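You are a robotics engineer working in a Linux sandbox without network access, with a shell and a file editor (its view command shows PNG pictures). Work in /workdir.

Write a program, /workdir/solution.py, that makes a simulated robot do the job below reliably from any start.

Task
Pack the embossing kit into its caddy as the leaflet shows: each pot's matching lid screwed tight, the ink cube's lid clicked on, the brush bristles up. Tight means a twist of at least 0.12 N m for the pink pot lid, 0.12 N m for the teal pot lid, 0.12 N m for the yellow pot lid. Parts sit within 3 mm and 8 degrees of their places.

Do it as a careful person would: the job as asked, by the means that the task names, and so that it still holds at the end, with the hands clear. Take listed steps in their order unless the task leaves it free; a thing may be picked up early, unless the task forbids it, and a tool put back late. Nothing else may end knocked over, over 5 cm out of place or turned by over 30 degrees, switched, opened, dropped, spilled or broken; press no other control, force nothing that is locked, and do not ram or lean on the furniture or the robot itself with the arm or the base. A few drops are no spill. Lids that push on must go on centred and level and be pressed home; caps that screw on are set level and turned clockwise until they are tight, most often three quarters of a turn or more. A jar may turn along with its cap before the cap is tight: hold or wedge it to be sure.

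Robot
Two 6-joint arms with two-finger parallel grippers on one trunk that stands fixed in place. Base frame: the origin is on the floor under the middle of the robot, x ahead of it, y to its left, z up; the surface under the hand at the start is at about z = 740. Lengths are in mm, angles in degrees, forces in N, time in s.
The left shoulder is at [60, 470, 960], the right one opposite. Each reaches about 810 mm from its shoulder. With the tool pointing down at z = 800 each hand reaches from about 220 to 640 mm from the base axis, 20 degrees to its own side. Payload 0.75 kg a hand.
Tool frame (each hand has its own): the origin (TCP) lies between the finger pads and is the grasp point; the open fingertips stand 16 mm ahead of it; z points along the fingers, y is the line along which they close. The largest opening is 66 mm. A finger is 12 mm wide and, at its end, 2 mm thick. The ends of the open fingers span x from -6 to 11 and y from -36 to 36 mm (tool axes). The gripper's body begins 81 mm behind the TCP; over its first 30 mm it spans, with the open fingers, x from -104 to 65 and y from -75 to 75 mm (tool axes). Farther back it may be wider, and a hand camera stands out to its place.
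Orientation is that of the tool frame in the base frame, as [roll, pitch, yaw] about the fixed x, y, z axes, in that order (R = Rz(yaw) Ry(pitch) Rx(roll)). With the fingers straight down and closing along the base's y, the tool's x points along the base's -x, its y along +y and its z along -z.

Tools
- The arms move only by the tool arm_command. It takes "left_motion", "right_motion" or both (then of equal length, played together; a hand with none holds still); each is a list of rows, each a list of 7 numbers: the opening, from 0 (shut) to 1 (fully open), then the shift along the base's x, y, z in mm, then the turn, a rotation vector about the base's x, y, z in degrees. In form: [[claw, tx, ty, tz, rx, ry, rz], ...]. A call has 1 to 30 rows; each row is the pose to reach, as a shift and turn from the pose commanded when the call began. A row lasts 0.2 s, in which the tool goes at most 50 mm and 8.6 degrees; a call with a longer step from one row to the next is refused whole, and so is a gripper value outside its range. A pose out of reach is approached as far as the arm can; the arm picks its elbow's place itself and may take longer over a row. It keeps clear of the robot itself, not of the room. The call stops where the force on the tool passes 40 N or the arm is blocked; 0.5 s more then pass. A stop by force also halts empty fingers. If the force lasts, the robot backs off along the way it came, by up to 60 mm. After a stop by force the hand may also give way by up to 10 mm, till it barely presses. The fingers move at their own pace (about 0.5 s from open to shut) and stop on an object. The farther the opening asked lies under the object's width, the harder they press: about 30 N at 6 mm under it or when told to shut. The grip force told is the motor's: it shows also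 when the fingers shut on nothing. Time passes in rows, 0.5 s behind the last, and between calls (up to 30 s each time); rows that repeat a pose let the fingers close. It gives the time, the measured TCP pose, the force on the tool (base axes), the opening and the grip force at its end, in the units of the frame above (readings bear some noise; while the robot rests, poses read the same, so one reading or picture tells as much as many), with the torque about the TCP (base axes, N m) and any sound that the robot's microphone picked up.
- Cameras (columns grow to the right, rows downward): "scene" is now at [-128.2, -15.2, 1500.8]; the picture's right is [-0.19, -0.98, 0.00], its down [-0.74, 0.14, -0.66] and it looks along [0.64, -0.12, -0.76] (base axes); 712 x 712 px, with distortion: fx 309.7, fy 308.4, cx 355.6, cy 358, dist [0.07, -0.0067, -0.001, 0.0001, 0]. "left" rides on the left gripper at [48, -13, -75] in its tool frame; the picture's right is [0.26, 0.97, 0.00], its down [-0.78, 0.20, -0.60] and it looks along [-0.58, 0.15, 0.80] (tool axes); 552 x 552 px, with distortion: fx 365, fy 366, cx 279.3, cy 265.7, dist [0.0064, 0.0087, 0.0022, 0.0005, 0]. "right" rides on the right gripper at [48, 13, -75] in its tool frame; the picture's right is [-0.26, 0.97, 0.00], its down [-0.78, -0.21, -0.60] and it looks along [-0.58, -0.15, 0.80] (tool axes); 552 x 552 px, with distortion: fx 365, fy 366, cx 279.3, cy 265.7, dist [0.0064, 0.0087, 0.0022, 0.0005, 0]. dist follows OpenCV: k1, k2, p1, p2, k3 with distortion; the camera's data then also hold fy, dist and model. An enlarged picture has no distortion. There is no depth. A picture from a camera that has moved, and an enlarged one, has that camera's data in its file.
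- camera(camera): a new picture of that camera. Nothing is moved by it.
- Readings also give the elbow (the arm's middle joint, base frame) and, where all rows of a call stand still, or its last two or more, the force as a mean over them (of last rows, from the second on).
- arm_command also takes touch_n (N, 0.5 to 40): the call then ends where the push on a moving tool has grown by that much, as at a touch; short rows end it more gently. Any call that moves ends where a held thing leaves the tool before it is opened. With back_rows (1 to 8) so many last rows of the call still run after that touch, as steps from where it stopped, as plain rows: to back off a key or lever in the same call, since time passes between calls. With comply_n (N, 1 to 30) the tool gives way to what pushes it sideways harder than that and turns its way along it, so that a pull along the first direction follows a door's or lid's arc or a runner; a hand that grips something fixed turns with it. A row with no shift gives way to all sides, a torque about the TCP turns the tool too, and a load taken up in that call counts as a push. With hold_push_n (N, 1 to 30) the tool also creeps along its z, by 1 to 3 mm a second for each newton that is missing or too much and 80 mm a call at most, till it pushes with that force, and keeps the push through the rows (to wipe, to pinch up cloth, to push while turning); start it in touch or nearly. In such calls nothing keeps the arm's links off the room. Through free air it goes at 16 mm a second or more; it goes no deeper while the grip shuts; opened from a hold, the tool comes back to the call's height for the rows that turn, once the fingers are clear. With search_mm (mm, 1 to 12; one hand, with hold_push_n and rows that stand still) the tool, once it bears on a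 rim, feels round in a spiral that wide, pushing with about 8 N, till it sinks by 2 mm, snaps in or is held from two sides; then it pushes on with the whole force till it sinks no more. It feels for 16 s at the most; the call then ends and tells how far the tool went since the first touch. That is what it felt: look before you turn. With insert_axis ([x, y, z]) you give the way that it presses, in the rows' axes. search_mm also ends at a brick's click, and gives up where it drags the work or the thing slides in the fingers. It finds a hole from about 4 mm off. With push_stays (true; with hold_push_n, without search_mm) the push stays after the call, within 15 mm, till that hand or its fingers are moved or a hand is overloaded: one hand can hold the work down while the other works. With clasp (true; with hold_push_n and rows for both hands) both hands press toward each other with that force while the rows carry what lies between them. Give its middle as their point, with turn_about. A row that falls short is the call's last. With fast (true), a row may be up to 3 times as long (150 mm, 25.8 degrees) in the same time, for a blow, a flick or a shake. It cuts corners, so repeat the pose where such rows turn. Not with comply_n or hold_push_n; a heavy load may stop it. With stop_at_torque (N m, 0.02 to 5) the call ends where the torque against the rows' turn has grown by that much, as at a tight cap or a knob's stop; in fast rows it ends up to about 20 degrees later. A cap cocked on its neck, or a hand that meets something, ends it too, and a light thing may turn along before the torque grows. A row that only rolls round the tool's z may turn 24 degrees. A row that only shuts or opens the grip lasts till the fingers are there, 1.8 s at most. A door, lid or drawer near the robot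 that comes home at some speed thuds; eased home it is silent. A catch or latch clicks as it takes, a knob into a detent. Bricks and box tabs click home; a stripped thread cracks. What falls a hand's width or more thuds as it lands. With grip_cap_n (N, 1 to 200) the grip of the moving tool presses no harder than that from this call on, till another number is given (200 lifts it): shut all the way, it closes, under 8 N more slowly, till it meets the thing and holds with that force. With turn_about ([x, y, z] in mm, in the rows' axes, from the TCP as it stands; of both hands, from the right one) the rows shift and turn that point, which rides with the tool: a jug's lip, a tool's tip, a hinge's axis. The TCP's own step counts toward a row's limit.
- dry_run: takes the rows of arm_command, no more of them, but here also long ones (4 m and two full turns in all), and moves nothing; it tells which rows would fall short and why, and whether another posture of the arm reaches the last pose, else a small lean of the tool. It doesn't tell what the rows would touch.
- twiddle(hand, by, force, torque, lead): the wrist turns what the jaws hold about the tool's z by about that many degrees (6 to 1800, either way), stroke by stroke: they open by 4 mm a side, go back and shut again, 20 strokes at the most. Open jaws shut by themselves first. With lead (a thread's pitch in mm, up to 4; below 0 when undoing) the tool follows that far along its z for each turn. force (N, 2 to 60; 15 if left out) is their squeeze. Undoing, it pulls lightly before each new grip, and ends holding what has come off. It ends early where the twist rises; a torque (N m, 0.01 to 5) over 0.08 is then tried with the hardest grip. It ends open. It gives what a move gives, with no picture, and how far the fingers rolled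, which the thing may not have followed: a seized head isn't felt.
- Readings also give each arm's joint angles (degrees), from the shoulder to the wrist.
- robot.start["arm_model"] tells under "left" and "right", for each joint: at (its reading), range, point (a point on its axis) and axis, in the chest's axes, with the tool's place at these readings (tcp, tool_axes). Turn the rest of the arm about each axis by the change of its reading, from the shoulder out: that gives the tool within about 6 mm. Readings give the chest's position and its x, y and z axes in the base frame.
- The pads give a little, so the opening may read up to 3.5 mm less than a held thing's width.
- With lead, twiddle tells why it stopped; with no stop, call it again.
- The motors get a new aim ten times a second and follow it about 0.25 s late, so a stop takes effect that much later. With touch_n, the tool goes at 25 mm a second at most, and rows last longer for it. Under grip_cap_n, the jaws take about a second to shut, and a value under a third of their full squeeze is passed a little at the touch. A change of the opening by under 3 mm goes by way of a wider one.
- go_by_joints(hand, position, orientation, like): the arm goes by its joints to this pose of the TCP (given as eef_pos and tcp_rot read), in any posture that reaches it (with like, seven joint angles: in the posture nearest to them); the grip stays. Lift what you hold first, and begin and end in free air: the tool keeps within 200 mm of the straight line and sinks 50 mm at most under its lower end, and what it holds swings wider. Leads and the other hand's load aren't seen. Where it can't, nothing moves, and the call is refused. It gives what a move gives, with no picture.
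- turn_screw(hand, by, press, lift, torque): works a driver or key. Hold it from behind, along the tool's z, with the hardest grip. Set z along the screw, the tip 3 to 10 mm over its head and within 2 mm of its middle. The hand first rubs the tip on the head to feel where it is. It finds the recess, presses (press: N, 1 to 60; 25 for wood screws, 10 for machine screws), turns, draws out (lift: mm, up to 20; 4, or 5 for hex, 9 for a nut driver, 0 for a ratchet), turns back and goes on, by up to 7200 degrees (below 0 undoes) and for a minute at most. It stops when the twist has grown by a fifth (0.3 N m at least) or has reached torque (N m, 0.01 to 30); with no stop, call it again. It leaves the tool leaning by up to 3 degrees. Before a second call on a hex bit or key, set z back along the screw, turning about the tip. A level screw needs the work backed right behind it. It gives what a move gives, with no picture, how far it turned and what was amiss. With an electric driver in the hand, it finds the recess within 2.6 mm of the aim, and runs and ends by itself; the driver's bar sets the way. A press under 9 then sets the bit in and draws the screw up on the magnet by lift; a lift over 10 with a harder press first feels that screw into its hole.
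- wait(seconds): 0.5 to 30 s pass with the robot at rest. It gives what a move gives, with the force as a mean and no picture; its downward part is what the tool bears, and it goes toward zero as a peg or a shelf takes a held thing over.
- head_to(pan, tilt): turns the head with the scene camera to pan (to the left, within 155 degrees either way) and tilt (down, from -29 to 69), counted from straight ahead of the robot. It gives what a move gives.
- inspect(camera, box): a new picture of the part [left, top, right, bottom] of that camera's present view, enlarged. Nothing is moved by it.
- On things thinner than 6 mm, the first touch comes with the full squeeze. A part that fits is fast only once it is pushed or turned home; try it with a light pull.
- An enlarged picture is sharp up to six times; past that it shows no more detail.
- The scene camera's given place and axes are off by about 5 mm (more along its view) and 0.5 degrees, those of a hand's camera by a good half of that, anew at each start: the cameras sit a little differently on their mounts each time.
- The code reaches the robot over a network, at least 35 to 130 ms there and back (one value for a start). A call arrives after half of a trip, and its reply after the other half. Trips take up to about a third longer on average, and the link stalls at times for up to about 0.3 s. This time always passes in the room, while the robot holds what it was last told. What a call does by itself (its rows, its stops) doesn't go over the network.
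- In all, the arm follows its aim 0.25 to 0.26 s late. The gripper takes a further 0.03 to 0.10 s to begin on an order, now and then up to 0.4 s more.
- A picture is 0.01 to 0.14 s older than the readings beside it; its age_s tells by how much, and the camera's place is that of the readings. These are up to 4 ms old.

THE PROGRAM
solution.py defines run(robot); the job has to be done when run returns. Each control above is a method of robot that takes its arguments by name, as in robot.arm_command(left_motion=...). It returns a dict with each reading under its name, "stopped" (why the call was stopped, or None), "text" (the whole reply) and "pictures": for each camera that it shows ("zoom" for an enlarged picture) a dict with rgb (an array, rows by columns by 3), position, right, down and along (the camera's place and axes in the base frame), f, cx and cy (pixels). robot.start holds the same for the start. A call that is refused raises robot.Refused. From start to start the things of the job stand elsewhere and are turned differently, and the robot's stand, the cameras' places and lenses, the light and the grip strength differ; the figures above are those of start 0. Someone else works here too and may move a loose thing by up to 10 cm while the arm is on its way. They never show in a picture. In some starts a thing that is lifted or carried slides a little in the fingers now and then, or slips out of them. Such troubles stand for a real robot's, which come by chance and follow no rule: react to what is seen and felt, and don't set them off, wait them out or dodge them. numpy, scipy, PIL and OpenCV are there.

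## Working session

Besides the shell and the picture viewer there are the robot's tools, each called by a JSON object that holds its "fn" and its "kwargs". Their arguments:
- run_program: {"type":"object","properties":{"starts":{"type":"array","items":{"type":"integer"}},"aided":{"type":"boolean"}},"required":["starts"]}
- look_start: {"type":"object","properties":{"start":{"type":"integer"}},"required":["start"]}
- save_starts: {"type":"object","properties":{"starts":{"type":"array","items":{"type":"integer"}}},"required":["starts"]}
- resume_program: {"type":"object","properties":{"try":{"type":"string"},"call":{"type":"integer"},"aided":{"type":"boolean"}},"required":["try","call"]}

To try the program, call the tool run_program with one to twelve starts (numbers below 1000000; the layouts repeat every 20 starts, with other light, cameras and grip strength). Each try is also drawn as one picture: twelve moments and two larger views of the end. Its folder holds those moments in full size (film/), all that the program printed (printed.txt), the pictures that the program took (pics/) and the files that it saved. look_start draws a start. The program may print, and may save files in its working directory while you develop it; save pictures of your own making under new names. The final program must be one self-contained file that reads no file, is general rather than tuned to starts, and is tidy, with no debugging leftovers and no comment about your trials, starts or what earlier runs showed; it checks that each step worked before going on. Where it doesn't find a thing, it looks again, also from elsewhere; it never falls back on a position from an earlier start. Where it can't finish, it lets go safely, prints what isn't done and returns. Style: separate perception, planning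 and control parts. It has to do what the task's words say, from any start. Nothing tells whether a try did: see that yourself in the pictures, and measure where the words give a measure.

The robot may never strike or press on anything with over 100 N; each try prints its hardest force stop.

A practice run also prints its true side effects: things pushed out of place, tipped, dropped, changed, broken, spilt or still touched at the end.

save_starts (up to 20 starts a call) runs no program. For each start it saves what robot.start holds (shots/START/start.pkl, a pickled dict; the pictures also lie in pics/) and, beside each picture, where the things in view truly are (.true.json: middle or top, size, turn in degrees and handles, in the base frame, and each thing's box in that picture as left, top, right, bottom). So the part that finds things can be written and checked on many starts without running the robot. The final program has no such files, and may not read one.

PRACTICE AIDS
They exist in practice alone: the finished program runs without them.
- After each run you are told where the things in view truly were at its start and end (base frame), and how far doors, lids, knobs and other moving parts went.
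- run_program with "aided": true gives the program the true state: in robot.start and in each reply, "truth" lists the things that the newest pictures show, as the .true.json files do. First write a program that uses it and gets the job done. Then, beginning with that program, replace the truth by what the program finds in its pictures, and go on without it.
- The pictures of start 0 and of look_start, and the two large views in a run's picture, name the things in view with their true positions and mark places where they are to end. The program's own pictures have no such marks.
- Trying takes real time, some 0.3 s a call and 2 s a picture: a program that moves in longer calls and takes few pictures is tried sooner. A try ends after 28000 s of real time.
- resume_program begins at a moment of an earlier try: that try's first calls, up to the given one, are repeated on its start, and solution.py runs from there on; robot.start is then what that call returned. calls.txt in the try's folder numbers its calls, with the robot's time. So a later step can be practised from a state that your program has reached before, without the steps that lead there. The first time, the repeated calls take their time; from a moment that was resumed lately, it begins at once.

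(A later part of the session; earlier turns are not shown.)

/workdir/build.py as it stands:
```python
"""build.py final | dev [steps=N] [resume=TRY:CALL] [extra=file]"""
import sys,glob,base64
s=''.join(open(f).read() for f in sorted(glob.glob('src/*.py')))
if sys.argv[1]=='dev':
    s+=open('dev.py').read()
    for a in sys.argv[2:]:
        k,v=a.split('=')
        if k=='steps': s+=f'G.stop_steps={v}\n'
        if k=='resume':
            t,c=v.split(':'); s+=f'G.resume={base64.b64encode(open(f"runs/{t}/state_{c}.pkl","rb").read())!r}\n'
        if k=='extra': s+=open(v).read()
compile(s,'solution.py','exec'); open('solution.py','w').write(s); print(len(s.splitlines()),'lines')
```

```bash
cd /workdir && cat src/g_plan.py src/h_arm.py
```

```text
# ---------------------------------------------------------------- planning

# Joint ranges that keep clear of the stops, the stretched elbow and the straight wrist.
LOWEST, HIGHEST = np.array([-170, -60, 27, -100, 19, -168]), np.array([170, 68, 150, 100, 120, 168])
DOWNWARD = np.diag([-1.0, 1, -1])
MOST_TILT = 62
SLACK = 13          # how much wider than a part the fingers open
BERTH = 10          # the room that is kept on the way
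SAG = 14            # and the further room with a load, which may slide in the fingers
STRIDE = 6          # degrees from one pose of a stroke to the next


class Hold(NamedTuple):
    """A way to hold a part: with which arm, and the tool's pose in the part's frame."""
    part: Part
    reach: "Reach"
    grasp: np.ndarray
    cost: float = 0.0

    @property
    def cage(self):
        return apply(inverse(self.grasp), self.part.cage)


class Stroke(NamedTuple):
    """A way to turn a lid: with which arm, and through which poses relative to the lid's centre."""
    reach: "Reach"
    tools: list
    cost: float


def grasp_at(part, pitch):
    """The tool's pose in a part's frame when it holds the part at a slant."""
    slant = np.radians(pitch)
    tip = np.array([PADS[0] + 3 * np.clip(2 * np.sin(slant), -1, 1), 0, FINGERTIP])
    pinch = tip - part.bite * np.array([np.sin(slant), 0, max(abs(np.cos(slant)), 0.75)])
    return pose(part.grip, turn(-Y * pitch) @ DOWNWARD) @ pose(-pinch)


def touch_at(lid, pitch, yaw=0):
    """The tool's pose in a lid's frame when both fingertips bear on its top at a slant."""
    tip = np.array([np.interp(pitch, [-1, 0, 1], [-1.6, 0, 8.4]), 0, FINGERTIP])
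    return pose(-lid.foot, turn(Z * yaw) @ turn(-Y * pitch) @ DOWNWARD) @ pose(-tip)


def on_lid(lid, tools):
    return [nudged(tool, lid.frame[:3, 3]) for tool in tools]


def way_up(tool):
    """The steepest direction in which the open fingers slide off what is between them."""
    return unit(Z - tool[2, 1] * tool[:3, 1])


def raised(tool, height):
    return nudged(tool, way_up(tool) * height)


class Reach:
    """What one arm can get at, and by which way."""

    def __init__(self, world, model):
        self.world, self.model = world, model
        self.parked = model.joints(pose(model.chain.shoulder + [200, 0, 60], DOWNWARD))

    def balls(self, gap, load=None):
        """Centres and radii of balls that cover the hand, in the tool frame."""
        balls = [(*corner, 0.8 + length / 15) for length in (0, 10, 22, 35, 50, 70) for side in (1, -1)
                 for corner in finger_corners(gap, side, length)[4:]]
        balls += [(x, y, -101, 30) for x in (-15, 15) for y in (-55, 0, 55)]
        balls += [(52, self.model.mount[1, 3], -82, 24), (-82, 0, -105, 38), (-50, 0, -125, 33),
                  (0, 0, -140, 53), (0, 0, -200, 53)]
        return np.array(balls + ([(*point, 2) for point in load.cage[::6]] if load else []))

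    def room(self, tools, balls, *ignored):
        """The free distance round each ball at each pose of the tool."""
        return self.world.distance([apply(tool, balls[:, :3]) for tool in tools], *ignored) - balls[:, 3]

    def strain(self, tool):
        """How awkward a pose of the tool is for the arm; infinite if it can't be taken."""
        tilt = 180 - lean(tool)
        if tilt > MOST_TILT:
            return np.inf
        q = self.model.joints(tool)
        margins = np.minimum(q - LOWEST, HIGHEST - q) / [5, 2, 9, 8, 7, 8]
        if margins.min() < 0:
            return np.inf
        tightness = 1.5 * np.exp(-margins) + 4 * np.exp(-3 * margins)
        return (tilt / 45) ** 2 + tightness.sum() + np.sum((q[[3, 5]] / 250) ** 2)

    def postures(self, tools, part, give):
        """The cost of each pose at a part, and that pose raised by up to so much until the hand is clear."""
        balls, rises = self.balls(part.width + SLACK), np.arange(0, give + 0.1, 0.75)
        for tool in tools:
            cost = self.strain(tool)
            if cost < np.inf:
                room = self.room([raised(tool, rise) for rise in (*rises, give + 4, 25)], balls, part)
                clear = room[:-2].min(1) > 0
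                rise = rises[np.argmax(clear)]
                cost += rise / 6 + np.exp(-room[-2:].min() / 2.5) if clear.any() else np.inf
                tool = raised(tool, rise)
            yield cost, tool

    def posture(self, hold, frame, give, near=None):
        """The cost and the tool's pose of the best way to hold a part in a pose, preferably near another."""
        options = self.postures([frame @ like @ hold.grasp for like in hold.part.likes], hold.part, give)
        if near is not None:
            options = [(cost + np.linalg.norm(step_between(near, tool)[3:]) / 15, tool) for cost, tool in options]
        return min(options, key=lambda option: option[0])

    def joints(self, tool):
        return np.clip(self.model.joints(tool), LOWEST - 3, HIGHEST + 1)

    def path(self, start, goal, gap, load=None, berth=BERTH):
        """Joint angles that lead up, across and down again, no higher than is needed."""
        ends, balls = [self.model.tool(start), self.model.tool(goal)], self.balls(gap, load)
        for level in min(end[2, 3] for end in ends) + np.arange(0, 330, 12):
            up, down = ([q, *(self.joints(raised(end, rise)) for rise in np.arange(level - end[2, 3], 0.1, -12)[::-1])]
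                        for q, end in zip((start, goal), ends))
            across = np.linspace(up[-1], down[-1], int(np.abs((down[-1] - up[-1]) / [1, 1, 2, 3, 3, 6]).max()) + 2)
            if self.room(map(self.model.tool, across), balls).min() > berth:
                return np.array([*up, *across, *down[::-1]])
        raise Setback(f"the {self.model.side} hand has no free way")

    def viewpoint(self, tool, point, aside, gap, load=None):
        """Joint angles at which the hand, turned as in a pose, sees a point past its fingers and its load."""
        ahead, distance = (20, 110) if load else (2, 55)
        for more in range(abs(aside), 150 + abs(aside), 10):
            q = self.joints(pose(point, tool[:3, :3]) @ pose([-ahead, aside, -distance - more]))
            if self.room([self.model.tool(q)], self.balls(gap, load)).min() > BERTH + 4:
                return q
        raise Setback(f"the {self.model.side} hand has no place to look from")

    def lookouts(self, point, distance):
        """Joint angles from which the camera sees a point, each as unlike those before it as can be."""
        aiming = pose(-Z * distance, turn(-X * 14)) @ inverse(self.model.mount)
        tools = [pose(point, turn(Z * bearing) @ turn(Y * slant) @ DOWNWARD @ turn(Z * roll)) @ aiming
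                 for bearing, slant, roll in grid(range(0, 360, 30), (5, 25, 45), range(0, 360, 30))]
        tools = sorted((tool for tool in tools if self.strain(tool) < 2), key=self.strain)
        rooms = self.room(tools, self.balls(OPENING)).min(1) if tools else []
        options = np.array([self.joints(tool) for tool, room in zip(tools, rooms) if room > 45])
        unlike = np.full(len(options), np.inf)
        for _ in options:
            q = options[np.argmax(unlike)]
            unlike = np.minimum(unlike, np.linalg.norm((options - q) * [2, 2, 1, 1, 1, 0.6], axis=1))
            yield q

    def long_strokes(self, lid):
        """For each slant of the hand, its longest clockwise turn on a lid."""
        for pitch in range(-40, 60, 10):
            tools = [touch_at(lid, pitch, -yaw) for yaw in range(0, 360, STRIDE)]
            costs = np.array([cost for cost, _ in self.postures(on_lid(lid, tools), lid, 0)])
            joints = np.array([self.model.joints(tool) for tool in on_lid(lid, tools)])
            steps = np.roll(joints, -1, 0) - joints
            # The shoulder must not rise in such a stroke: its friction would upset the pressure on the lid.
            smooth = (costs + np.roll(costs, -1) < np.inf) & (np.abs(steps).max(1) < 18) & (steps[:, 1] > -0.2)
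            runs = [np.argmin(np.roll(smooth, -first)) for first in range(len(tools))]
            strides = min(max(runs) - 1, 45)
            chosen = (np.argmax(runs) + (max(runs) - strides) // 2 + np.arange(strides + 1)) % len(tools)
            if strides > 2:
                cost = 1.2 * abs(pitch) + 5 * np.median(costs[chosen]) - min(strides * STRIDE, 100)
                yield Stroke(self, [tools[i] for i in chosen], cost)

    def firm_strokes(self, lid):
        """Short turns in which the hand swings upright about the line from the shoulder to the lid.

        That levers the arm up against the friction of its joints, which about doubles the pressure on the lid.
        """
        x, y, z = unit(lid.frame[:3, 3] - self.model.chain.shoulder)
        bearing, yaws = np.degrees(np.arctan2(y, x)), np.arange(36, -1, -STRIDE)
        along = np.hypot(x, y) * np.cos(np.radians(yaws))
        for slant in range(15, 45, 5):
            sines = np.minimum(np.sin(np.radians(slant) - np.arcsin(z)) / np.hypot(along, z), 1)
            pitches = np.degrees(np.arcsin(sines) + np.arctan2(z, along))
            tools = [touch_at(lid, pitch, bearing + yaw) for yaw, pitch in zip(yaws, pitches)]
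            cost = max(cost for cost, _ in self.postures(on_lid(lid, tools), lid, 0))
            stretch = max(62 - self.model.joints(on_lid(lid, tools)[0])[2], 0)
            if cost < np.inf:
                yield Stroke(self, tools, cost + stretch / 10 + abs(slant - 20) / 25)


TAKING, LEAVING = 3, 6      # how far above its best height a part may be gripped, and let go


def all_holds(part, reaches):
    return [Hold(part, reach, grasp_at(part, pitch), min(((pitch - part.pitch) / (25 if part.pitch else 90)) ** 2, 3))
            for reach in reaches for pitch in range(-180, 180, 10)]


def usable(holds, frame, give):
    """Those holds that also work with the part in this pose, the cheapest first."""
    holds = [hold._replace(cost=hold.cost + hold.reach.posture(hold, frame, give)[0]) for hold in holds]
    return sorted((hold for hold in holds if hold.cost < np.inf), key=lambda hold: hold.cost)


def free_spots(world, part, reaches, count):
    """Bare spots of the board that lie well for some arms."""
    spots = apply(world.board.frame, grid(range(-110, 111, 20), range(-320, 321, 20), [world.board.height / 2]))
    room = world.distance(spots + Z * 10, world.board, part, table=False)
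    span = np.array([np.linalg.norm((spots - reach.model.chain.shoulder)[:, :2], axis=1) for reach in reaches])
    merit = np.where(room > part.radius + 12, room - np.abs(span - 480).max(0) / 3, -np.inf)
    for _ in range(count):
        best = spots[np.argmax(merit)]
        if merit.max() > -np.inf:
            yield best
        merit[np.linalg.norm(spots - best, axis=1) < 50] = -np.inf


def route(world, reaches, holds, direct=True):
    """The best of some holds, and where to set the part down on its way; None if it goes straight to its place."""
    part, place = holds[0].part, world.place_of(holds[0].part)
    moves = [(hold.cost, hold, None) for hold in usable(holds, place, LEAVING)[:1] if direct]
    if moves and moves[0][0] < 4:
        return moves[0][1:]
    onward = usable(all_holds(part, reaches), place, LEAVING)
    spots = [*free_spots(world, part, [holds[0].reach, onward[0].reach], 5)] if onward else []
    upright = [part.resting(spot, turn(Z * yaw)) for spot in spots for yaw in range(0, 1 if part.round else 90, 30)]
    lying = [part.resting(spot, turn(Z * yaw) @ turn(Y * 90)) for spot in spots[:3] for yaw in range(0, 360, 30)]
    if part is world.brush:
        upright = world.sockets(part)[1:]
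    for rests in (upright, lying):
        for rest in rests:
            for arrival in usable(holds, rest, LEAVING)[:1]:
                moves += [(arrival.cost + hold.cost + 2, arrival, rest) for hold in usable(onward, rest, TAKING)[:1]]
        if moves:
            return min(moves, key=lambda move: move[0])[1:]
        onward += [hold for rest in upright[:2] for hold in usable(all_holds(part, reaches), rest, LEAVING)]
    raise Setback(f"the {part.name} can't be brought to its place")


# ---------------------------------------------------------------- control: one arm

# Of the joints in N m per radian. Those beyond the shoulder count as stiffer, since its friction spares them load.
STIFFNESS = np.array([43, 265, 300, 120, 100, 20])
WRIST, SHOULDER_AND_WRIST = [3, 4, 5], [1, 3, 4, 5]


class Arm:
    """Moves one arm along joint paths, allowing for the lag of its soft joints."""

    def __init__(self, robot, side):
        self.robot, self.side, self.reply = robot, side, robot.start
        self.model = ArmModel(robot.start, side)
        self.opening = OPENING
        self.command, self.anchored = self.joints, False
        self.settled = np.zeros(6, bool)        # the joints whose command leaves them at rest
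        self.clicked = False

    def reading(self, name):
        return np.array(self.reply[f"{self.side}_{name}"])

    @property
    def joints(self):
        return self.model.chain.solve(pose_read(self.reply, self.side))

    @property
    def tool(self):
        return self.model.tool(self.joints)

    @property
    def gap(self):
        return float(self.reading("finger_gap"))

    def lag(self, q, way):
        """By how much the command leads each joint while that moves the given way, or rests."""
        reach = np.linalg.norm((self.model.chain.links(q)[1][3] - self.model.chain.shoulder)[:2])
        up = np.array([0.1, -0.45, -0.1, 0.08, 0.05, 0.1])
        down = np.array([-0.1, -0.0044 * reach, -0.65, -0.08, -0.05, -0.1])
        return (up + down + np.sign(way) * (up - down)) / 2

    def yielding(self, q, point):
        """By how much the command leads each joint per newton with which a point of the tool presses down."""
        return np.degrees(-np.degrees(self.model.chain.slopes(q, point)[2]) / 1000 / STIFFNESS)

    def anchor(self):
        """Make the commanded pose known again, by commanding the present one outright."""
        self.command = self.joints + self.lag(self.joints, 0)
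        goal = self.model.chain.forward(self.command)
        with contextlib.suppress(self.robot.Refused):
            self.reply = self.robot.go_by_joints(
                hand=self.side, position=goal[:3, 3].tolist(), like=self.reading("joint angles").tolist(),
                orientation=Rotation.from_matrix(goal[:3, :3]).as_euler("xyz", degrees=True).tolist())

    def send(self, steps, **options):
        rows = [[min(self.opening / OPENING, 1.0), *map(float, step)] for step in steps]
        self.reply = self.robot.arm_command(**{f"{self.side}_motion": rows}, **options)
        self.clicked |= bool(re.search("heard.*(snap|click)", self.reply["text"]))
        if self.reply["stopped"] or "out of reach" in self.reply["text"]:
            raise Setback(self.reply["stopped"] or f"the {self.side} arm fell short")

    def play(self, commands, rest=1, **options):
        """Command these joint angles one after the other."""
        if not self.anchored:
            self.anchor()
        aims = [self.model.chain.forward(self.command)]
        for command in commands:
            step = step_between(aims[-1], self.model.chain.forward(command))
            count = int(max(np.linalg.norm(step[:3]) / 48, np.linalg.norm(step[3:]) / 8.3)) + 1
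            aims += [nudged(aims[-1], step * (i + 1) / count) for i in range(count)]
        aims += aims[-1:] * rest
        self.anchored = self.settled[:] = False
        for first in range(0, len(aims) - 1, 30):
            self.send([step_between(aims[first], aim) for aim in aims[first + 1:first + 31]], **options)
        self.command, self.anchored = [self.command, *commands][-1], True

    def follow(self, path, rest=1):
        """Move along joint angles."""
        start = last = self.joints
        resting = np.abs(path - start).max(0) < 0.01
        kept = (self.settled | ~resting) & self.anchored
        lag, commands = np.where(kept, self.command - start, self.lag(start, 0)), []
        for q in path:
            way = q - last
            moving, wanted = np.abs(way) > 0.05, self.lag(q, way)
            lag = np.where(moving & ((np.abs(q - start) > 1.5) | ((wanted - lag) * way > 0)), wanted, lag)
            last = np.where(moving, q, last)
            commands.append(q + lag)
        self.play(commands, rest)
        self.settled = resting

    def travel(self, path):
        """Move along joint angles at an even pace, easing in and out, and come to rest."""
        tools = [self.model.tool(q) for q in path]
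        steps = np.array([step_between(a, b) for a, b in zip(tools, tools[1:])])
        rows = np.maximum(np.linalg.norm(steps[:, :3], axis=1) / 22, np.linalg.norm(steps[:, 3:], axis=1) / 5)
        rows = np.r_[0, np.cumsum(rows + 1e-6)]
        marks = rows[-1] * np.sin(np.linspace(0, np.pi / 2, int(rows[-1]) + 5)[1:]) ** 2
        self.follow(np.array([np.interp(marks, rows, angles) for angles in path.T]).T, rest=2)
        if np.abs(self.joints - path[-1]).max() > 15 or np.linalg.norm(step_between(self.tool, tools[-1])) > 25:
            self.anchored = False
            raise Setback(f"the {self.side} arm has not arrived")

    def glide(self, point, shift, pace, joints=SHOULDER_AND_WRIST, facing=None):
        """Shift a point of the tool a short way, leaving the joints that stick most at rest."""
        start = self.joints
        goal = self.model.joints_for_shift(start, point, shift, joints, facing)
        self.follow(np.linspace(start, goal, int(np.linalg.norm(shift) / pace) + 2)[1:])

    def miss(self, goal, point):
        """How far a point of the tool is beside the line through its goal, and how far above that goal."""
        miss = apply(self.tool, point) - apply(goal, point)
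        height = miss @ way_up(goal)
        return miss - height * way_up(goal), height

    def home_in(self, goal, point, tolerance):
        """Bring a point of the tool onto the line through its goal, with the wrist alone."""
        way, swing = way_up(goal), goal[:3, 2]
        for tolerance in np.geomspace(tolerance, 2, 8):
            aside = self.miss(goal, point)[0]
            if np.linalg.norm(aside) < tolerance:
                return
            self.glide(point, way * (aside @ swing) / (way @ swing) - aside, 10, WRIST, goal)
        raise Setback(f"the {self.side} hand does not get to its place")

    def lower(self, goal, point, height=0.0):
        """Let a point of the tool gently down to some height above its goal; tells at which height it ends."""
        softness = -self.model.chain.slopes(self.joints, point)[2] @ self.yielding(self.joints, point)
        (aside, now), stalls = self.miss(goal, point), 0
        while now > height + 0.7 and stalls < 2:
            step, before = min(np.clip(3.5 * softness, 2.5, 5), now - height), now
            self.glide(point, -aside - step * way_up(goal), 4, facing=goal)
            aside, now = self.miss(goal, point)
            stalls = stalls + 1 if before - now < 0.2 * step + 0.2 else 0
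        return now

    def grip(self, opening):
        self.opening = opening
        self.play([], rest=4)

    def press(self, point, force, path=None, **options):
        """Press down with a point of the tool by leading the soft joints, where they are or along a path."""
        path = [self.joints] if path is None else path
        commands = [q + self.lag(q, path[-1] - path[0] + 4) + force * self.yielding(q, point) for q in path]
        rows = int(np.abs(commands[0] - self.command).max() / 0.8)
        self.play([*np.linspace(self.command, commands[0], 2 + rows)[1:-1], *commands], rest=2, **options)

    def twist(self, point, force, path, **options):
        """Press along a path and ease off again; tells whether a torque has stopped the turn."""
        self.press(point, force, path[:1])
        try:
            self.press(point, force, path, **options)
        except Setback as stop:
            if "torque" not in str(stop):
                raise
        stopped = not self.anchored
        self.press(point, 0, [min(path, key=lambda q: np.linalg.norm(q - self.joints))])
        return stopped

    def relax(self):
        """Stop pressing, and stay."""
        self.follow([self.joints])

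    def rub(self, goal, point, radius):
        """Lead a point of the tool round its goal while pressing lightly, so that a load finds its way in."""
        start, aside = self.joints, self.miss(goal, point)[0]
        shifts = [np.r_[radius * bearing, 0] - aside for bearing in (np.zeros(2), *COMPASS, np.zeros(2))]
        self.press(point, 3, [self.model.joints_for_shift(start, point, shift, WRIST, goal) for shift in shifts])
```

```bash
cd /workdir && cat dev.py x/fault.py tr.py t7.py lg.sh
```

```text
# ======== development harness (not part of the final program)
import pickle, time as _time, traceback, base64
np.set_printoptions(precision=2,suppress=True,linewidth=220)
TN={'caddy':'kit caddy','board':'embossing kit project board','leaflet':'embossing kit leaflet','basket':'shirt basket','brush stand':'brush stand','brush':'dusting brush','ink cube':'mini ink cube','ink cube lid':'ink cube lid'}
for _c in POWDERS: TN[_c+' pot']=_c+' powder pot'; TN[_c+' lid']=_c+' pot lid'
class G: FITS=None; rec=None; depth=0; LOG=None; job=None; save=True; hook=None; stop_steps=None; resume=None
def log(*a): print(f'[{G.rec.n:4d} {G.rec.clock:6.1f}]'+'  '*G.depth,*a,file=G.LOG,flush=True)
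class Rec:
    def __init__(s,robot):
        s.r=robot; s.start=robot.start; s.Refused=robot.Refused; s.n=0; s.truth={}; s.f=open('rec.pkl','wb') if G.save else None; s.clock=0; G.rec=s; s.note('start',{},robot.start)
    def note(s,name,kw,r):
        for t in r.get('truth',[]): s.truth[t['name']]=t
        s.clock=r.get('clock',s.clock)
        if s.f:
            d=dict(r); d['pictures']={k:dict(p,rgb=None) for k,p in r.get('pictures',{}).items()}
            pickle.dump((name,kw,d),s.f); s.f.flush()
        extra=[l for l in r['text'].split('\n') if not l.startswith(('stops so','clock','left_','right_','chest','head','left joints','right joints'))]
        if name not in('camera','inspect','start') and extra: log('>>',extra)
    def __getattr__(s,name):
        def call(**kw):
            s.n+=1
            try: r=getattr(s.r,name)(**kw)
            except s.Refused as e:
                if s.f: pickle.dump((name,kw,{'refused':str(e),'pictures':{}}),s.f)
                raise
            s.note(name,kw,r); return r
        return call
def tru(thing):
    t=G.rec.truth.get(TN.get(thing.name))
    return t and (np.array(t['centre']),t['yaw'],t['tilt'])
def in_caddy(thing):
    t,c=tru(thing),tru(G.job.world.caddy)
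    if not t or not c: return None
    return turn(-Z*c[1])@(t[0]-c[0])
def err(thing,frame=None):
    frame=thing.frame if frame is None else frame
    if frame is None: return 'None'
    t=tru(thing); s=f'at {frame[:3,3].round(1)} lean {lean(frame):.1f}'
    if not t: return s
    if thing is G.job.world.caddy or G.job.world.caddy.frame is None: return s+f' yaw {np.degrees(np.arctan2(frame[1,0],frame[0,0])):.1f} TRUE {t}'
    return s+f' ERR {(apply(inverse(G.job.world.caddy.frame),frame[:3,3])-in_caddy(thing)).round(1)} tilt {t[2]}'
def show(v):
    if isinstance(v,Thing): return v.name
    if isinstance(v,Hold): return f'Hold({v.part.name},{v.reach.model.side},pitch {np.degrees(np.arctan2(v.grasp[2,0],-v.grasp[2,2])):.0f},cost {v.cost:.1f})'
    if isinstance(v,Stroke): return f'Stroke({v.reach.model.side} pitch {np.degrees(np.arctan2(v.tools[-1][2,0],-v.tools[-1][2,2])):.0f} angle {STRIDE*(len(v.tools)-1)})'
    if isinstance(v,Hand): return v.arm.side
    if isinstance(v,np.ndarray): return f'<{v[:3,3].round(1)} lean {lean(v):.0f}>' if v.shape==(4,4) else str(v.round(2)) if v.size<8 else f'array{v.shape}'
    if isinstance(v,float): return f'{v:.3f}'
    if isinstance(v,(tuple,list)): return '('+', '.join(map(show,v[:4]))+')'
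    return str(v)[:40]
def trace(cls,name,after=None,quiet=False):
    f=getattr(cls,name)
    def g(self,*a,**k):
        if not quiet: log(name,getattr(self,'side',show(self) if isinstance(self,Hand) else ''),*map(show,a))
        G.depth+=1; t=_time.process_time()
        try: r=f(self,*a,**k)
        except Setback as e:
            if not hasattr(e,'told'): e.told=1; log('!!',name,e)
            raise
        finally: G.depth-=1
        if after: log('  =',name,after(self,r,*a),f'({_time.process_time()-t:.1f}s)')
        if G.hook: G.hook(name,self,r,*a)
        return r
    setattr(cls,name,g)
def state(job):
    return dict(things={t.name:(t.frame,{k:v for k,v in vars(t).items() if k in('fastened','turned','heights')}) for t in job.world.things},head=(job.head.wide.frame,job.head.gain),
        hands=[(h.arm.model.errors,h.arm.command,h.arm.opening,h.arm.anchored,h.camera.gains,h.calibrated,h.origin,h.load and (h.load.part.name,h.load.grasp)) for h in job.hands],
        replies=[dict(h.arm.reply,pictures={}) for h in job.hands],
        start={k:({c:dict(p,rgb=p['rgb'].shape) for c,p in v.items()} if k=='pictures' else v) for k,v in job.robot.start.items()})
def restore(robot,st):
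    now=robot.start
    robot.start=dict(st['start'],pictures={c:dict(p,rgb=np.full(p['rgb'],100,'u1')) for c,p in st['start']['pictures'].items()})
    job=Job(robot); named={t.name:t for t in job.world.things}
    for n,(f,d) in st['things'].items(): named[n].frame=f; vars(named[n]).update(d); 'loose' in d and vars(named[n]).update(fastened=bool(named[n].under) and not d['loose'])
    for p in job.world.parts:
        if isinstance(p.heights,dict): p.heights=[*p.heights.values()]
    job.head.wide.frame,job.head.gain=st['head']
    for h,s in zip(job.hands,st['hands']):
        h.arm.model.errors,h.arm.command,h.arm.opening,h.arm.anchored,h.camera.gains,h.calibrated,h.origin,l=s; h.arm.reply=now
        h.load=l and Hold(named[l[0]],h.reach,l[1])
    for h,r in zip(job.hands,st.get('replies',[])): h.arm.reply=r
    return job
def instrument():
    global fit_thing
    ft=fit_thing
    def fit_thing(*a,**k):
        G.fit=ft(*a,**k); G.fits.append(G.fit); del G.fits[:-12]; return G.fit
    G.fits=[]
    fq=lambda f:f'sup {f.support:.2f} like {f.likeness:.2f} shown {f.shown:.2f} doubt {f.doubt:.2f}'
    for n in('carry','carry_on','fasten','hunt'): trace(Job,n)
    for n in('calibrate','pick','put','hover','click_on','run_down','tighten','put_back'): trace(Hand,n)
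    trace(Hand,'go',lambda s,r,q:f'{s.arm.side} q {q.round(0)} miss {(s.arm.joints-q).round(2)}',True)
    trace(Hand,'come_down',lambda s,r,g,*a:f'miss {step_between(g,s.arm.tool).round(1)}',True)
    trace(Arm,'grip',lambda s,r,o:f'gap {s.gap} force {s.reading("gripper_force")}',True)
    trace(Hand,'let_go',lambda s,r,p:f'true {tru(p)} in caddy {in_caddy(p)}'+(f' rel {(tru(p.under)[1]-tru(p)[1])%360} turned {p.turned}' if p.under and tru(p) else ''),True)
    trace(Arm,'twist',lambda s,r,*a:f'{r}',True)
    trace(Arm,'home_in',lambda s,r,g,p,t:f'miss {(apply(s.tool,p)-apply(g,p)).round(2)}',True)
    trace(Arm,'lower',lambda s,r,g,p,*a:f'{a} left {r:.1f} miss {(apply(s.tool,p)-apply(g,p)).round(2)} turn {step_between(g,s.tool)[3:].round(1)} F {s.reading("ft_force")}',True)
    trace(Arm,'press',lambda s,r,p,f,*a:f'{f:.1f} at {apply(s.tool,p).round(1)} F {s.reading("ft_force")} M {s.reading("moment")} q {s.joints.round(0)}',True)
    trace(HandCamera,'measure',lambda s,r,t,*a:f'{t.name} {fq(G.fit)} {err(t)}',True)
    trace(HandCamera,'grasp_on',lambda s,r,l:f'change {step_between(inverse(l.grasp),inverse(r)).round(1)} sup {[round(float(f.support),2) for f in G.fits[-7:]]} {err(l.part,s.tool@inverse(r))}',True)
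    trace(HandCamera,'calibrate',lambda s,r:f'{r} {fq(G.fit)} errors {s.model.errors.round(1)} worst {np.abs(s.misses()).max() if s.sightings else 0:.1f}',True)
    trace(HeadCamera,'survey',lambda s,r:''.join(f'\n{"":20}{t.name:13} {"sits" if t in s.world.parts and s.world.sits(t) else "    "} {err(t)}' for t in [s.world.caddy,s.world.stand,*s.world.parts]),True)
    def keep(name):
        f=getattr(HandCamera,name)
        def g(self,*a):
            if G.FITS: pickle.dump((name,G.rec.n,self.model.side,self.gap,getattr(a[0],'name',None),state(G.job),dict(G.rec.truth)),G.FITS); G.FITS.flush()
            return f(self,*a)
        setattr(HandCamera,name,g)
    keep('measure'); keep('grasp_on')
    step=Job.step
    def step2(self):
        if G.save: pickle.dump(state(self),open(f'state_{G.rec.n}.pkl','wb'))
        if G.stop_steps is not None:
            G.stop_steps-=1
            if G.stop_steps<0: return False
        if G.rec.n>1450: return False
        log('STEP'); return step(self)
    Job.step=step2
def run(robot):
    G.LOG=G.LOG or open('log.txt','w'); G.FITS=open('fits.pkl','wb'); instrument(); rec=Rec(robot)
    try:
        G.job=restore(rec,pickle.loads(base64.b64decode(G.resume))) if G.resume else Job(rec)
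        G.job.run()
    except Exception:
        log(traceback.format_exc()); print(traceback.format_exc()[-700:])
    print('calls',rec.n,'clock',rec.clock,'cpu',round(_time.process_time()))

# ---- fault injection: the fingers open for a moment while a part is carried
_send=Arm.send; _F={'rng':None,'plan':{}}; P_DROP=0.4
def _send2(self,steps,**options):
    if _F['rng'] is None: _F['rng']=np.random.default_rng(int(abs(self.robot.start['pictures']['scene']['position'][0])*10)+globals().get('SEED',0))
    rng=_F['rng']; hand=next(h for h in G.job.hands if h.arm is self)
    if hand.load and self.opening==0:
        part=hand.load.part
        if part not in _F['plan']: _F['plan'][part]=int(rng.choice([1,2,2,2,3])) if rng.random()<globals().get('P_OF',{}).get(part.name,P_DROP) else 0
        _F['plan'][part]-=1
        if _F['plan'][part]==0:
            k=int(rng.integers(len(steps)//4,max(len(steps)-2,len(steps)//4+1)))
            rows=[[min((part.width+8)/OPENING,1) if k<=i<k+3 and i<len(steps)-1 else 0.0,*map(float,s)] for i,s in enumerate(steps)]
            self.reply=self.robot.arm_command(**{f'{self.side}_motion':rows},**options)
            log('!! INJECTED drop of',part.name,'row',k,'of',len(steps),tru(part)); print('injected',part.name)
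            if self.reply['stopped']: raise Setback(self.reply['stopped'])
            return
    return _send(self,steps,**options)
Arm.send=_send2
"""tr.py try a b name... : truth of things by call"""
import pickle,sys
d,a,b,*names=sys.argv[1:]; f=open(f'runs/{d}/rec.pkl','rb'); last=None
for n in range(int(b)+1):
    try: name,kw,r=pickle.load(f)
    except EOFError: break
    o=[f"{t['name']} {t['centre']} y{t['yaw']} t{t['tilt']}" for t in r.get('truth',[]) if any(x in t['name'] for x in names)]
    if n>=int(a) and o and o!=last: print(n,name,' | '.join(o).replace('.0','')); last=o
"""t7.py [-v thing] try[:N,N]... : redo recorded surveys (from state_N) with the present code; prints wrong ones; crops -> v/o.png"""
import os; os.environ['OMP_NUM_THREADS']='1'
exec(open('replay.py').read()); cv2.setNumThreads(1)
from multiprocessing import Pool
G.LOG=open('/dev/null','w'); G.save=False
A=sys.argv[1:]; V=None
if A[0]=='-v': V=A[1]; A=A[2:]
C={}; Q={}; _bf=best_fit; _s=World.settle
def best_fit(w,v,th,*a,**k):
    f=_bf(w,v,th,*a,**k); Q[th.name]=f; return f
def st(self,th,f):
    raw=f.frame; f=_s(self,th,f)
    if th.name==V: print('   ',raw[:3,3],f'lean {lean(raw):.1f}',err(th,f.frame),f'sup {f.support:.2f} like {f.likeness:.2f} shown {f.shown:.2f} doubt {f.doubt:.2f} credit {f.credit:.2f} merit {f.merit:.2f}')
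    return f
World.settle=st
def one(a):
    d,n=a
    if d not in C: C.clear(); C[d]=load(d)
    R=C[d]; state=pickle.load(open(f'runs/{d}/state_{n}.pkl','rb')); Q.clear()
    if any(h[-1] for h in state['hands']): return None
    k=next((i for i in range(n+1,min(n+15,len(R))) if R[i][0]=='inspect'),None)
    if k is None: return None
    rec=Rec(Replay(R,k-1,k+2)); rec.n=k-1
    for _,_,r in R[:k]:
        for t in r.get('truth',[]): rec.truth[t['name']]=t
    job=G.job=restore(rec,state); w=job.world; v=job.head.look_closely(); job.head.look_closely=lambda:v; t0=time.time(); out=[]
    try: job.head.survey()
    except Setback as e: out.append(str(e))
    for p in w.parts:
        f=Q.get(p.name); c=in_caddy(p); ts=c is not None and np.linalg.norm((c-p.place)/[1,1,2])<3.5
        if p.frame is None or c is not None and np.linalg.norm(apply(inverse(w.caddy.frame),p.frame[:3,3])-c)>(2.8 if ts else 7) or ts!=w.sits(p) or f and f.quality<.6:
            out.append(f'{p.name} {"sits" if w.sits(p) else "NOT SITTING" if ts else ""} {err(p)} '+(f'sup {f.support:.2f} like {f.likeness:.2f} shown {f.shown:.2f} q {f.quality:.2f}' if f else ''))
    u=v.pixels(w.caddy.frame[:3,3]+Z*20).astype(int); l,t=np.maximum(u-150,0)
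    c=View(dict(rgb=v.rgb[t:t+300,l:l+300],f=v.focal[0],cx=v.centre[0]-l,cy=v.centre[1]-t),v.frame); im=canvas(c,2)
    for p in w.besides(w.platform,w.board): draw(c,p,p.frame,im,w.besides(p,w.board),s=2)
    cv2.putText(im,f'{d[:3]} {n}',(5,25),0,.8,(255,255,255),2)
    return (f'{d} {n} {time.time()-t0:.0f}s: '+'\n      '.join(out) if out else ''),cv2.resize(im,(600,600))
if __name__=='__main__':
    todo=[]
    for a in A:
        d,_,c=a.partition(':'); N=sorted(int(f.split('_')[-1][:-4]) for f in glob.glob(f'runs/{d}/state_*.pkl'))
        todo+=[(d,n) for n in N if n>0 and (not c or str(n) in c.split(',') or '-' in c and int(c.split('-')[0])<=n<=int(c.split('-')[1]))]
    with Pool(1 if V else 2) as p: res=[r for r in p.map(one,todo,4) if r]
    ims=[im for s,im in res if s or len(res)<5][:6]
    for s,_ in res:
        if s: print(s)
    print(len(res),'surveys'); n=min(len(ims),2 if len(ims)<5 else 3)
    while n and len(ims)%n: ims.append(ims[0]*0)
    if n: cv2.imwrite('v/o.png',np.vstack([np.hstack(ims[i:i+n]) for i in range(0,len(ims),n)]))
#!/bin/bash
# lg.sh try from to [extra exclude pattern]
awk -v a=$2 -v b=$3 '/^\[/{n=substr($0,2,4)+0} n>=a&&n<=b' runs/$1/log.txt | grep -v -E "= go |^ {20}|= survey|${4:-XXXX}" | sed -E 's/^\[ *([0-9]+) +[0-9.]+\] */\1 /; s/\(0\.[0-9]s\)//; s/array//g; s/  +/ /g; s/\[ /[/g' | cut -c1-${W:-200}
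```

```bash
cd /workdir && python build.py final && awk 'length>120' solution.py | wc -l && grep -n "INJECTED" runs/048_start{60,70,66,73,64}/log.txt | cut -c1-220
```

```text
1911 lines
0
runs/048_start60/log.txt:79:[  67  195.5]       !! INJECTED drop of pink pot row 15 of 24 (array([ 436., -145.,  786.]), -34.0, 56)
runs/048_start60/log.txt:215:[ 194  395.0]       !! INJECTED drop of pink lid row 12 of 16 (array([ 515., -211.,  777.]), 61.0, 180)
runs/048_start60/log.txt:1182:[1338 1919.0]         !! INJECTED drop of teal lid row 3 of 10 (array([496., -97., 777.]), 24.0, 180)
runs/048_start70/log.txt:206:[ 176  369.0]         !! INJECTED drop of pink lid row 20 of 30 (array([414.,   5., 777.]), 169.0, 0)
runs/048_start70/log.txt:589:[ 556  977.0]       !! INJECTED drop of yellow lid row 19 of 24 (array([410., -55., 755.]), 151.0, 180)
runs/048_start66/log.txt:657:[ 632 1121.3]     !! INJECTED drop of ink cube row 1 of 6 (array([507., 160., 773.]), -107.0, 0)
runs/048_start66/log.txt:791:[ 758 1313.7]       !! INJECTED drop of brush row 13 of 28 (array([ 649., -260.,  753.]), 145.0, 95)
runs/048_start73/log.txt:119:[ 106  247.7]         !! INJECTED drop of teal pot row 4 of 9 (array([363., -13., 781.]), 149.0, 2)
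runs/048_start73/log.txt:151:[ 125  283.1]         !! INJECTED drop of yellow pot row 5 of 9 (array([396.,  50., 780.]), 33.0, 0)
runs/048_start73/log.txt:305:[ 269  540.9]     !! INJECTED drop of teal lid row 3 of 6 (array([ 598., -297.,  753.]), 24.0, 19)
runs/048_start73/log.txt:460:[ 418  808.1]       !! INJECTED drop of yellow lid row 0 of 1 (array([397.,  -5., 890.]), -83.0, 0)
runs/048_start73/log.txt:589:[ 545 1032.9]       !! INJECTED drop of ink cube row 0 of 2 (array([403., -72., 770.]), 152.0, 180)
runs/048_start64/log.txt:443:[ 426  818.2]       !! INJECTED drop of yellow lid row 14 of 23 (array([439., -36., 777.]), 147.0, 0)
runs/048_start64/log.txt:658:[ 640 1168.4]         !! INJECTED drop of ink cube row 4 of 9 (array([344., -11., 776.]), 72.0, 20)
runs/048_start64/log.txt:761:[ 733 1321.3]       !! INJECTED drop of ink cube lid row 18 of 23 (array([364.,  -3., 786.]), -26.0, 19)
runs/048_start64/log.txt:851:[ 801 1435.3]       !! INJECTED drop of brush row 8 of 24 (array([ 472., -277.,  798.]), 111.0, 0)
```

{"fn": "run_program", "kwargs": {"starts": [61]}}

```text
start 61: the program ran to its end; ended at 1311 s after 762 calls; force stops 0; side effects: none; picture: runs/049_start61/film.png
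truly, at the start (base frame, mm): kit caddy middle [459.0, 54.0, 760.0], turned 4.0 degrees; pink powder pot middle [584.0, 243.0, 773.0], turned -89.0 degrees; teal powder pot middle [371.0, 289.0, 773.0], turned -95.0 degrees; yellow powder pot middle [512.0, 383.0, 760.0], turned 1.0 degrees; mini ink cube middle [398.0, 224.0, 763.0], turned 40.0 degrees; dusting brush middle [470.0, -340.0, 803.0], turned 90.0 degrees; pink pot lid middle [472.0, -91.0, 755.0], turned 0.0 degrees; teal pot lid middle [366.0, -206.0, 755.0], turned 89.0 degrees; yellow pot lid middle [501.0, -241.0, 755.0], turned 62.0 degrees; ink cube lid middle [534.0, -328.0, 755.0], turned 155.0 degrees; embossing kit project board middle [455.0, -25.0, 744.0], turned -90.0 degrees; brush stand middle [470.0, -340.0, 760.0], turned -90.0 degrees; embossing kit leaflet middle [763.0, -48.0, 873.0], turned -98.0 degrees
truly, at the end (base frame, mm): kit caddy middle [465.0, 56.0, 760.0], turned 4.0 degrees; pink powder pot middle [393.0, 83.0, 780.0], turned 146.0 degrees; teal powder pot middle [464.0, 88.0, 780.0], turned 167.0 degrees; yellow powder pot middle [534.0, 92.0, 780.0], turned 80.0 degrees; mini ink cube middle [431.0, 21.0, 770.0], turned 4.0 degrees; dusting brush middle [538.0, 28.0, 805.0], turned -15.0 degrees; pink pot lid middle [393.0, 83.0, 801.0], turned -123.0 degrees; teal pot lid middle [464.0, 88.0, 801.0], turned 9.0 degrees; yellow pot lid middle [534.0, 92.0, 801.0], turned -59.0 degrees; ink cube lid middle [431.0, 21.0, 784.0], turned 94.0 degrees; brush stand middle [469.0, -339.0, 760.0], turned -90.0 degrees
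Setback: the hand has no room at the brush
The kit is packed.
```

```bash
cd /workdir && cat slides.py ov.py t14.py | head -90; for r in 044 045 046 047; do python slides.py $r; done 2>&1 | cut -c1-200 | head -60
```

```text
import sys,re,glob,numpy as np
for a in sys.argv[1:]:
  for f in sorted(glob.glob(f'runs/{a}*/log.txt')):
    for l in open(f):
        m=re.search(r'\] +pick \w+ Hold\((.*)\)',l)
        if m: cur=m[1]; k=0
        m=re.search(r'^\[ *(\d+).*grasp_on change \[(.*?)\] sup (\[.*?\])(.*ERR (\[.*?\]))?',l)
        if m:
            c=np.array(m[2].split(),float); k+=1
            if np.abs(c[:3]).max()>3 or np.abs(c[3:]).max()>5: print(f.split('/')[1],m[1],cur,'look',k,c.tolist(),max(eval(m[3])),re.sub(' +',' ',m[5] or ''))
        if '!!' in l and ('between' in l or 'made out' in l): print(f.split('/')[1],re.sub(' +',' ',l.strip()))
"""ov.py try call... : hand pictures with the program's beliefs drawn in -> v/o.png"""
exec(open('replay.py').read())
d=sys.argv[1]; calls=load(d); ims=[]
for c in map(int,sys.argv[2:]):
    job=replay(d,c); side=calls[c][1]['camera']; h=job.hands[side=='right']; cam=h.camera; v=cam.view; s=1.4
    im=canvas(v,s)
    for t in job.world.besides(job.world.board,job.world.platform,job.world.leaflet,job.world.basket):
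        if apply(inverse(v.frame),t.frame[:3,3])[2]>20: draw(v,t,t.frame,im,job.world.besides(t,job.world.board),s=s)
    if h.load: draw(v,h.load.part,cam.tool@inverse(h.load.grasp),im,col=(0,0,255),s=s,r=20)
    for u in v.pixels(apply(cam.tool,finger_edges(cam.gap,apply(inverse(cam.tool),v.eye))[:,:3])): cv2.circle(im,tuple((u*s).astype(int).tolist()),1,(255,255,0),-1)
    cv2.putText(im,str(c),(5,25),0,.8,(255,255,255),2); ims.append(im)
n=min(len(ims),2 if len(ims)<5 else 3)
while len(ims)%n: ims.append(ims[0]*0)
cv2.imwrite('v/o.png',np.vstack([np.hstack(ims[i:i+n]) for i in range(0,len(ims),n)]))
"""t14.py try:call,call... : measure cases: raw crop, samples by support, colour names -> v/a.png"""
import sys; A=sys.argv[1:]; sys.argv=['x']
exec(open('t5.py').read().split("if __name__")[0])
cols=[]
for a in A:
    d,_,c=a.partition(':')
    for k in cases(d):
        if str(k[1]) in c.split(',') and k[0]=='measure':
            job,h,th=prepare(d,k); cam=h.camera; v=cam.clear_view(*([h.load.cage] if h.load else [])); w=job.world
            try: cam.measure(th,h.load,99); f=th.frame
            except Setback: f=G.fits[-1].frame
            print(d,k[1],th.name,v.gain,[(round(float(x.support),2),round(float(x.likeness),2),round(float(x.shown),2)) for x in G.fits[-2:]])
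            e=in_view(v,f,th.edges(apply(inverse(f),v.eye)),w.besides(th,w.board)); _,miss,sure,vis=edge_equations(v,f,e,2); s=2
            raw=canvas(v,s); im=raw.copy()
            for u,su,vi,wt in zip(v.pixels(apply(f,e[:,:3])),sure,vis,e[:,12]):
                cv2.circle(im,tuple(((u+.5)*s).astype(int).tolist()),1+int(wt>.25)+int(wt>.8),(255,0,0) if not vi else (0,255,0) if su>.5 else (0,0,255),-1)
            u=np.clip((v.pixels(f[:3,3])*s).astype(int)-170,0,1104-340); cols.append(np.vstack([x[u[1]:u[1]+340,u[0]:u[0]+340] for x in(raw,im,cv2.resize(PAL[v.colours],None,fx=2,fy=2,interpolation=0))]))
cv2.imwrite('v/a.png',np.hstack(cols))
044_start40 74 pink pot,right,pitch -20,cost 0.7 look 2 [1.4, 0.1, 4.9, 0.2, -0.3, -0.1] 0.83 [-0.5 -0.5 1.2]
044_start40 154 yellow pot,left,pitch -50,cost 2.9 look 2 [-0.4, 0.0, 6.1, -0.1, 0.5, 0.0] 0.73 [ 1.4 -2.3 0.2]
044_start41 173 pink lid,right,pitch -20,cost 0.8 look 2 [1.2, -0.1, 4.6, 0.0, 2.3, -0.0] 0.89 [-1.2 -0.6 0.7]
044_start41 632 ink cube lid,right,pitch 10,cost 0.8 look 2 [0.0, -0.0, 4.4, 0.2, 0.7, -0.3] 0.75 [-0.3 0.1 0.3]
045_start47 100 teal pot,left,pitch -20,cost 0.8 look 2 [1.5, -0.0, 4.9, -0.9, -0.1, 0.4] 0.92 [1.3 1.1 0.6]
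045_start47 610 ink cube lid,right,pitch -20,cost 1.6 look 2 [1.0, 0.0, 3.4, -0.2, -0.6, 0.3] 0.73 [ 2.7 -1.5 0.5]
045_start48 106 teal pot,left,pitch -40,cost 2.6 look 3 [0.8, 0.3, -1.6, 0.2, 6.6, -0.1] 0.58 [-2.8 0.3 0.8]
045_start48 134 teal pot,left,pitch -40,cost 2.6 look 5 [-0.3, -0.2, 0.6, -0.2, -8.1, 0.2] 0.68 [-1.9 6.5 1.5]
045_start48 1227 yellow pot,left,pitch 0,cost 0.0 look 3 [0.4, 0.0, -0.1, 0.2, -5.3, 0.0] 0.95 [ 0.5 -2. 9.8]
045_start48 1448 pink lid,right,pitch -30,cost 1.6 look 7 [0.5, -0.1, -1.5, -0.2, 6.1, 0.2] 0.87 [-1.5 -7.2 8.5]
045_start48 1472 pink lid,right,pitch -30,cost 1.6 look 10 [0.7, 0.0, -1.7, 0.0, 6.0, 0.1] 0.86 [-1.2 -6.6 7.8]
045_start48 [2532 4821.0] !! pick the brush is not between the fingers
045_start48 2552 brush,right,pitch -20,cost 0.8 look 1 [3.0, 0.2, -14.9, -1.1, -2.9, 0.4] 0.78 [ 0.3 -6.8 6.8]
045_start79 1072 brush,right,pitch -20,cost 0.7 look 1 [-0.1, 0.1, -1.0, 0.6, -5.5, -0.3] 0.86 [ 0.8 0.6 -0.4]
046_start42 785 brush,right,pitch -20,cost 0.8 look 1 [-0.3, -0.0, -1.0, 0.7, -5.1, -0.4] 0.84 [-1.2 1.4 0.5]
046_start45 757 brush,right,pitch -20,cost 0.9 look 1 [-1.1, -0.1, -0.3, 0.5, -5.4, -0.3] 0.83 [ 0.6 -0.8 0.1]
046_start46 772 ink cube lid,right,pitch -20,cost 1.0 look 2 [2.1, 0.2, -3.4, 0.0, 0.1, -0.1] 0.66 [0.1 2.6 2.3]
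046_start48 965 brush,right,pitch -20,cost 0.8 look 1 [-0.4, -0.1, -2.6, 1.1, -5.5, -0.6] 0.84 [ 1. -0.7 1.6]
047_start52 [ 165 382.1] !! grasp_on the yellow pot is not to be made out in the hand
047_start52 170 yellow pot,right,pitch 0,cost 0.1 look 2 [-0.1, -0.2, 19.0, 0.6, 0.2, -0.0] 0.89 [-0.6 -1.2 0.1]
047_start52 198 teal pot,right,pitch -20,cost 0.4 look 1 [-0.9, -0.1, 10.7, -2.3, 10.7, 1.4] 0.72 [ 3.2 -4.2 1.6]
047_start52 715 ink cube,left,pitch -20,cost 2.5 look 1 [-0.5, 0.2, 4.7, 0.2, 1.3, -0.1] 0.81 [-1.7 -3.8 -2.3]
047_start53 305 teal lid,right,pitch -20,cost 0.5 look 1 [0.3, -0.1, -4.4, 0.3, -2.1, -0.1] 0.91 [-2.3 1.4 0.7]
047_start53 803 brush,right,pitch -20,cost 0.8 look 1 [-0.5, -0.0, -3.8, 1.4, -6.2, -0.7] 0.84 [-0.5 0.9 2.9]
047_start54 145 teal pot,left,pitch -30,cost 1.3 look 2 [2.0, 0.1, 4.9, -0.0, 0.0, -0.0] 0.86 [ 1.3 -0.2 1.5]
047_start54 778 ink cube lid,right,pitch 20,cost 1.6 look 2 [-0.5, -0.0, -0.6, 0.2, -6.0, -0.5] 0.71 [0.3 0.8 1.1]
```

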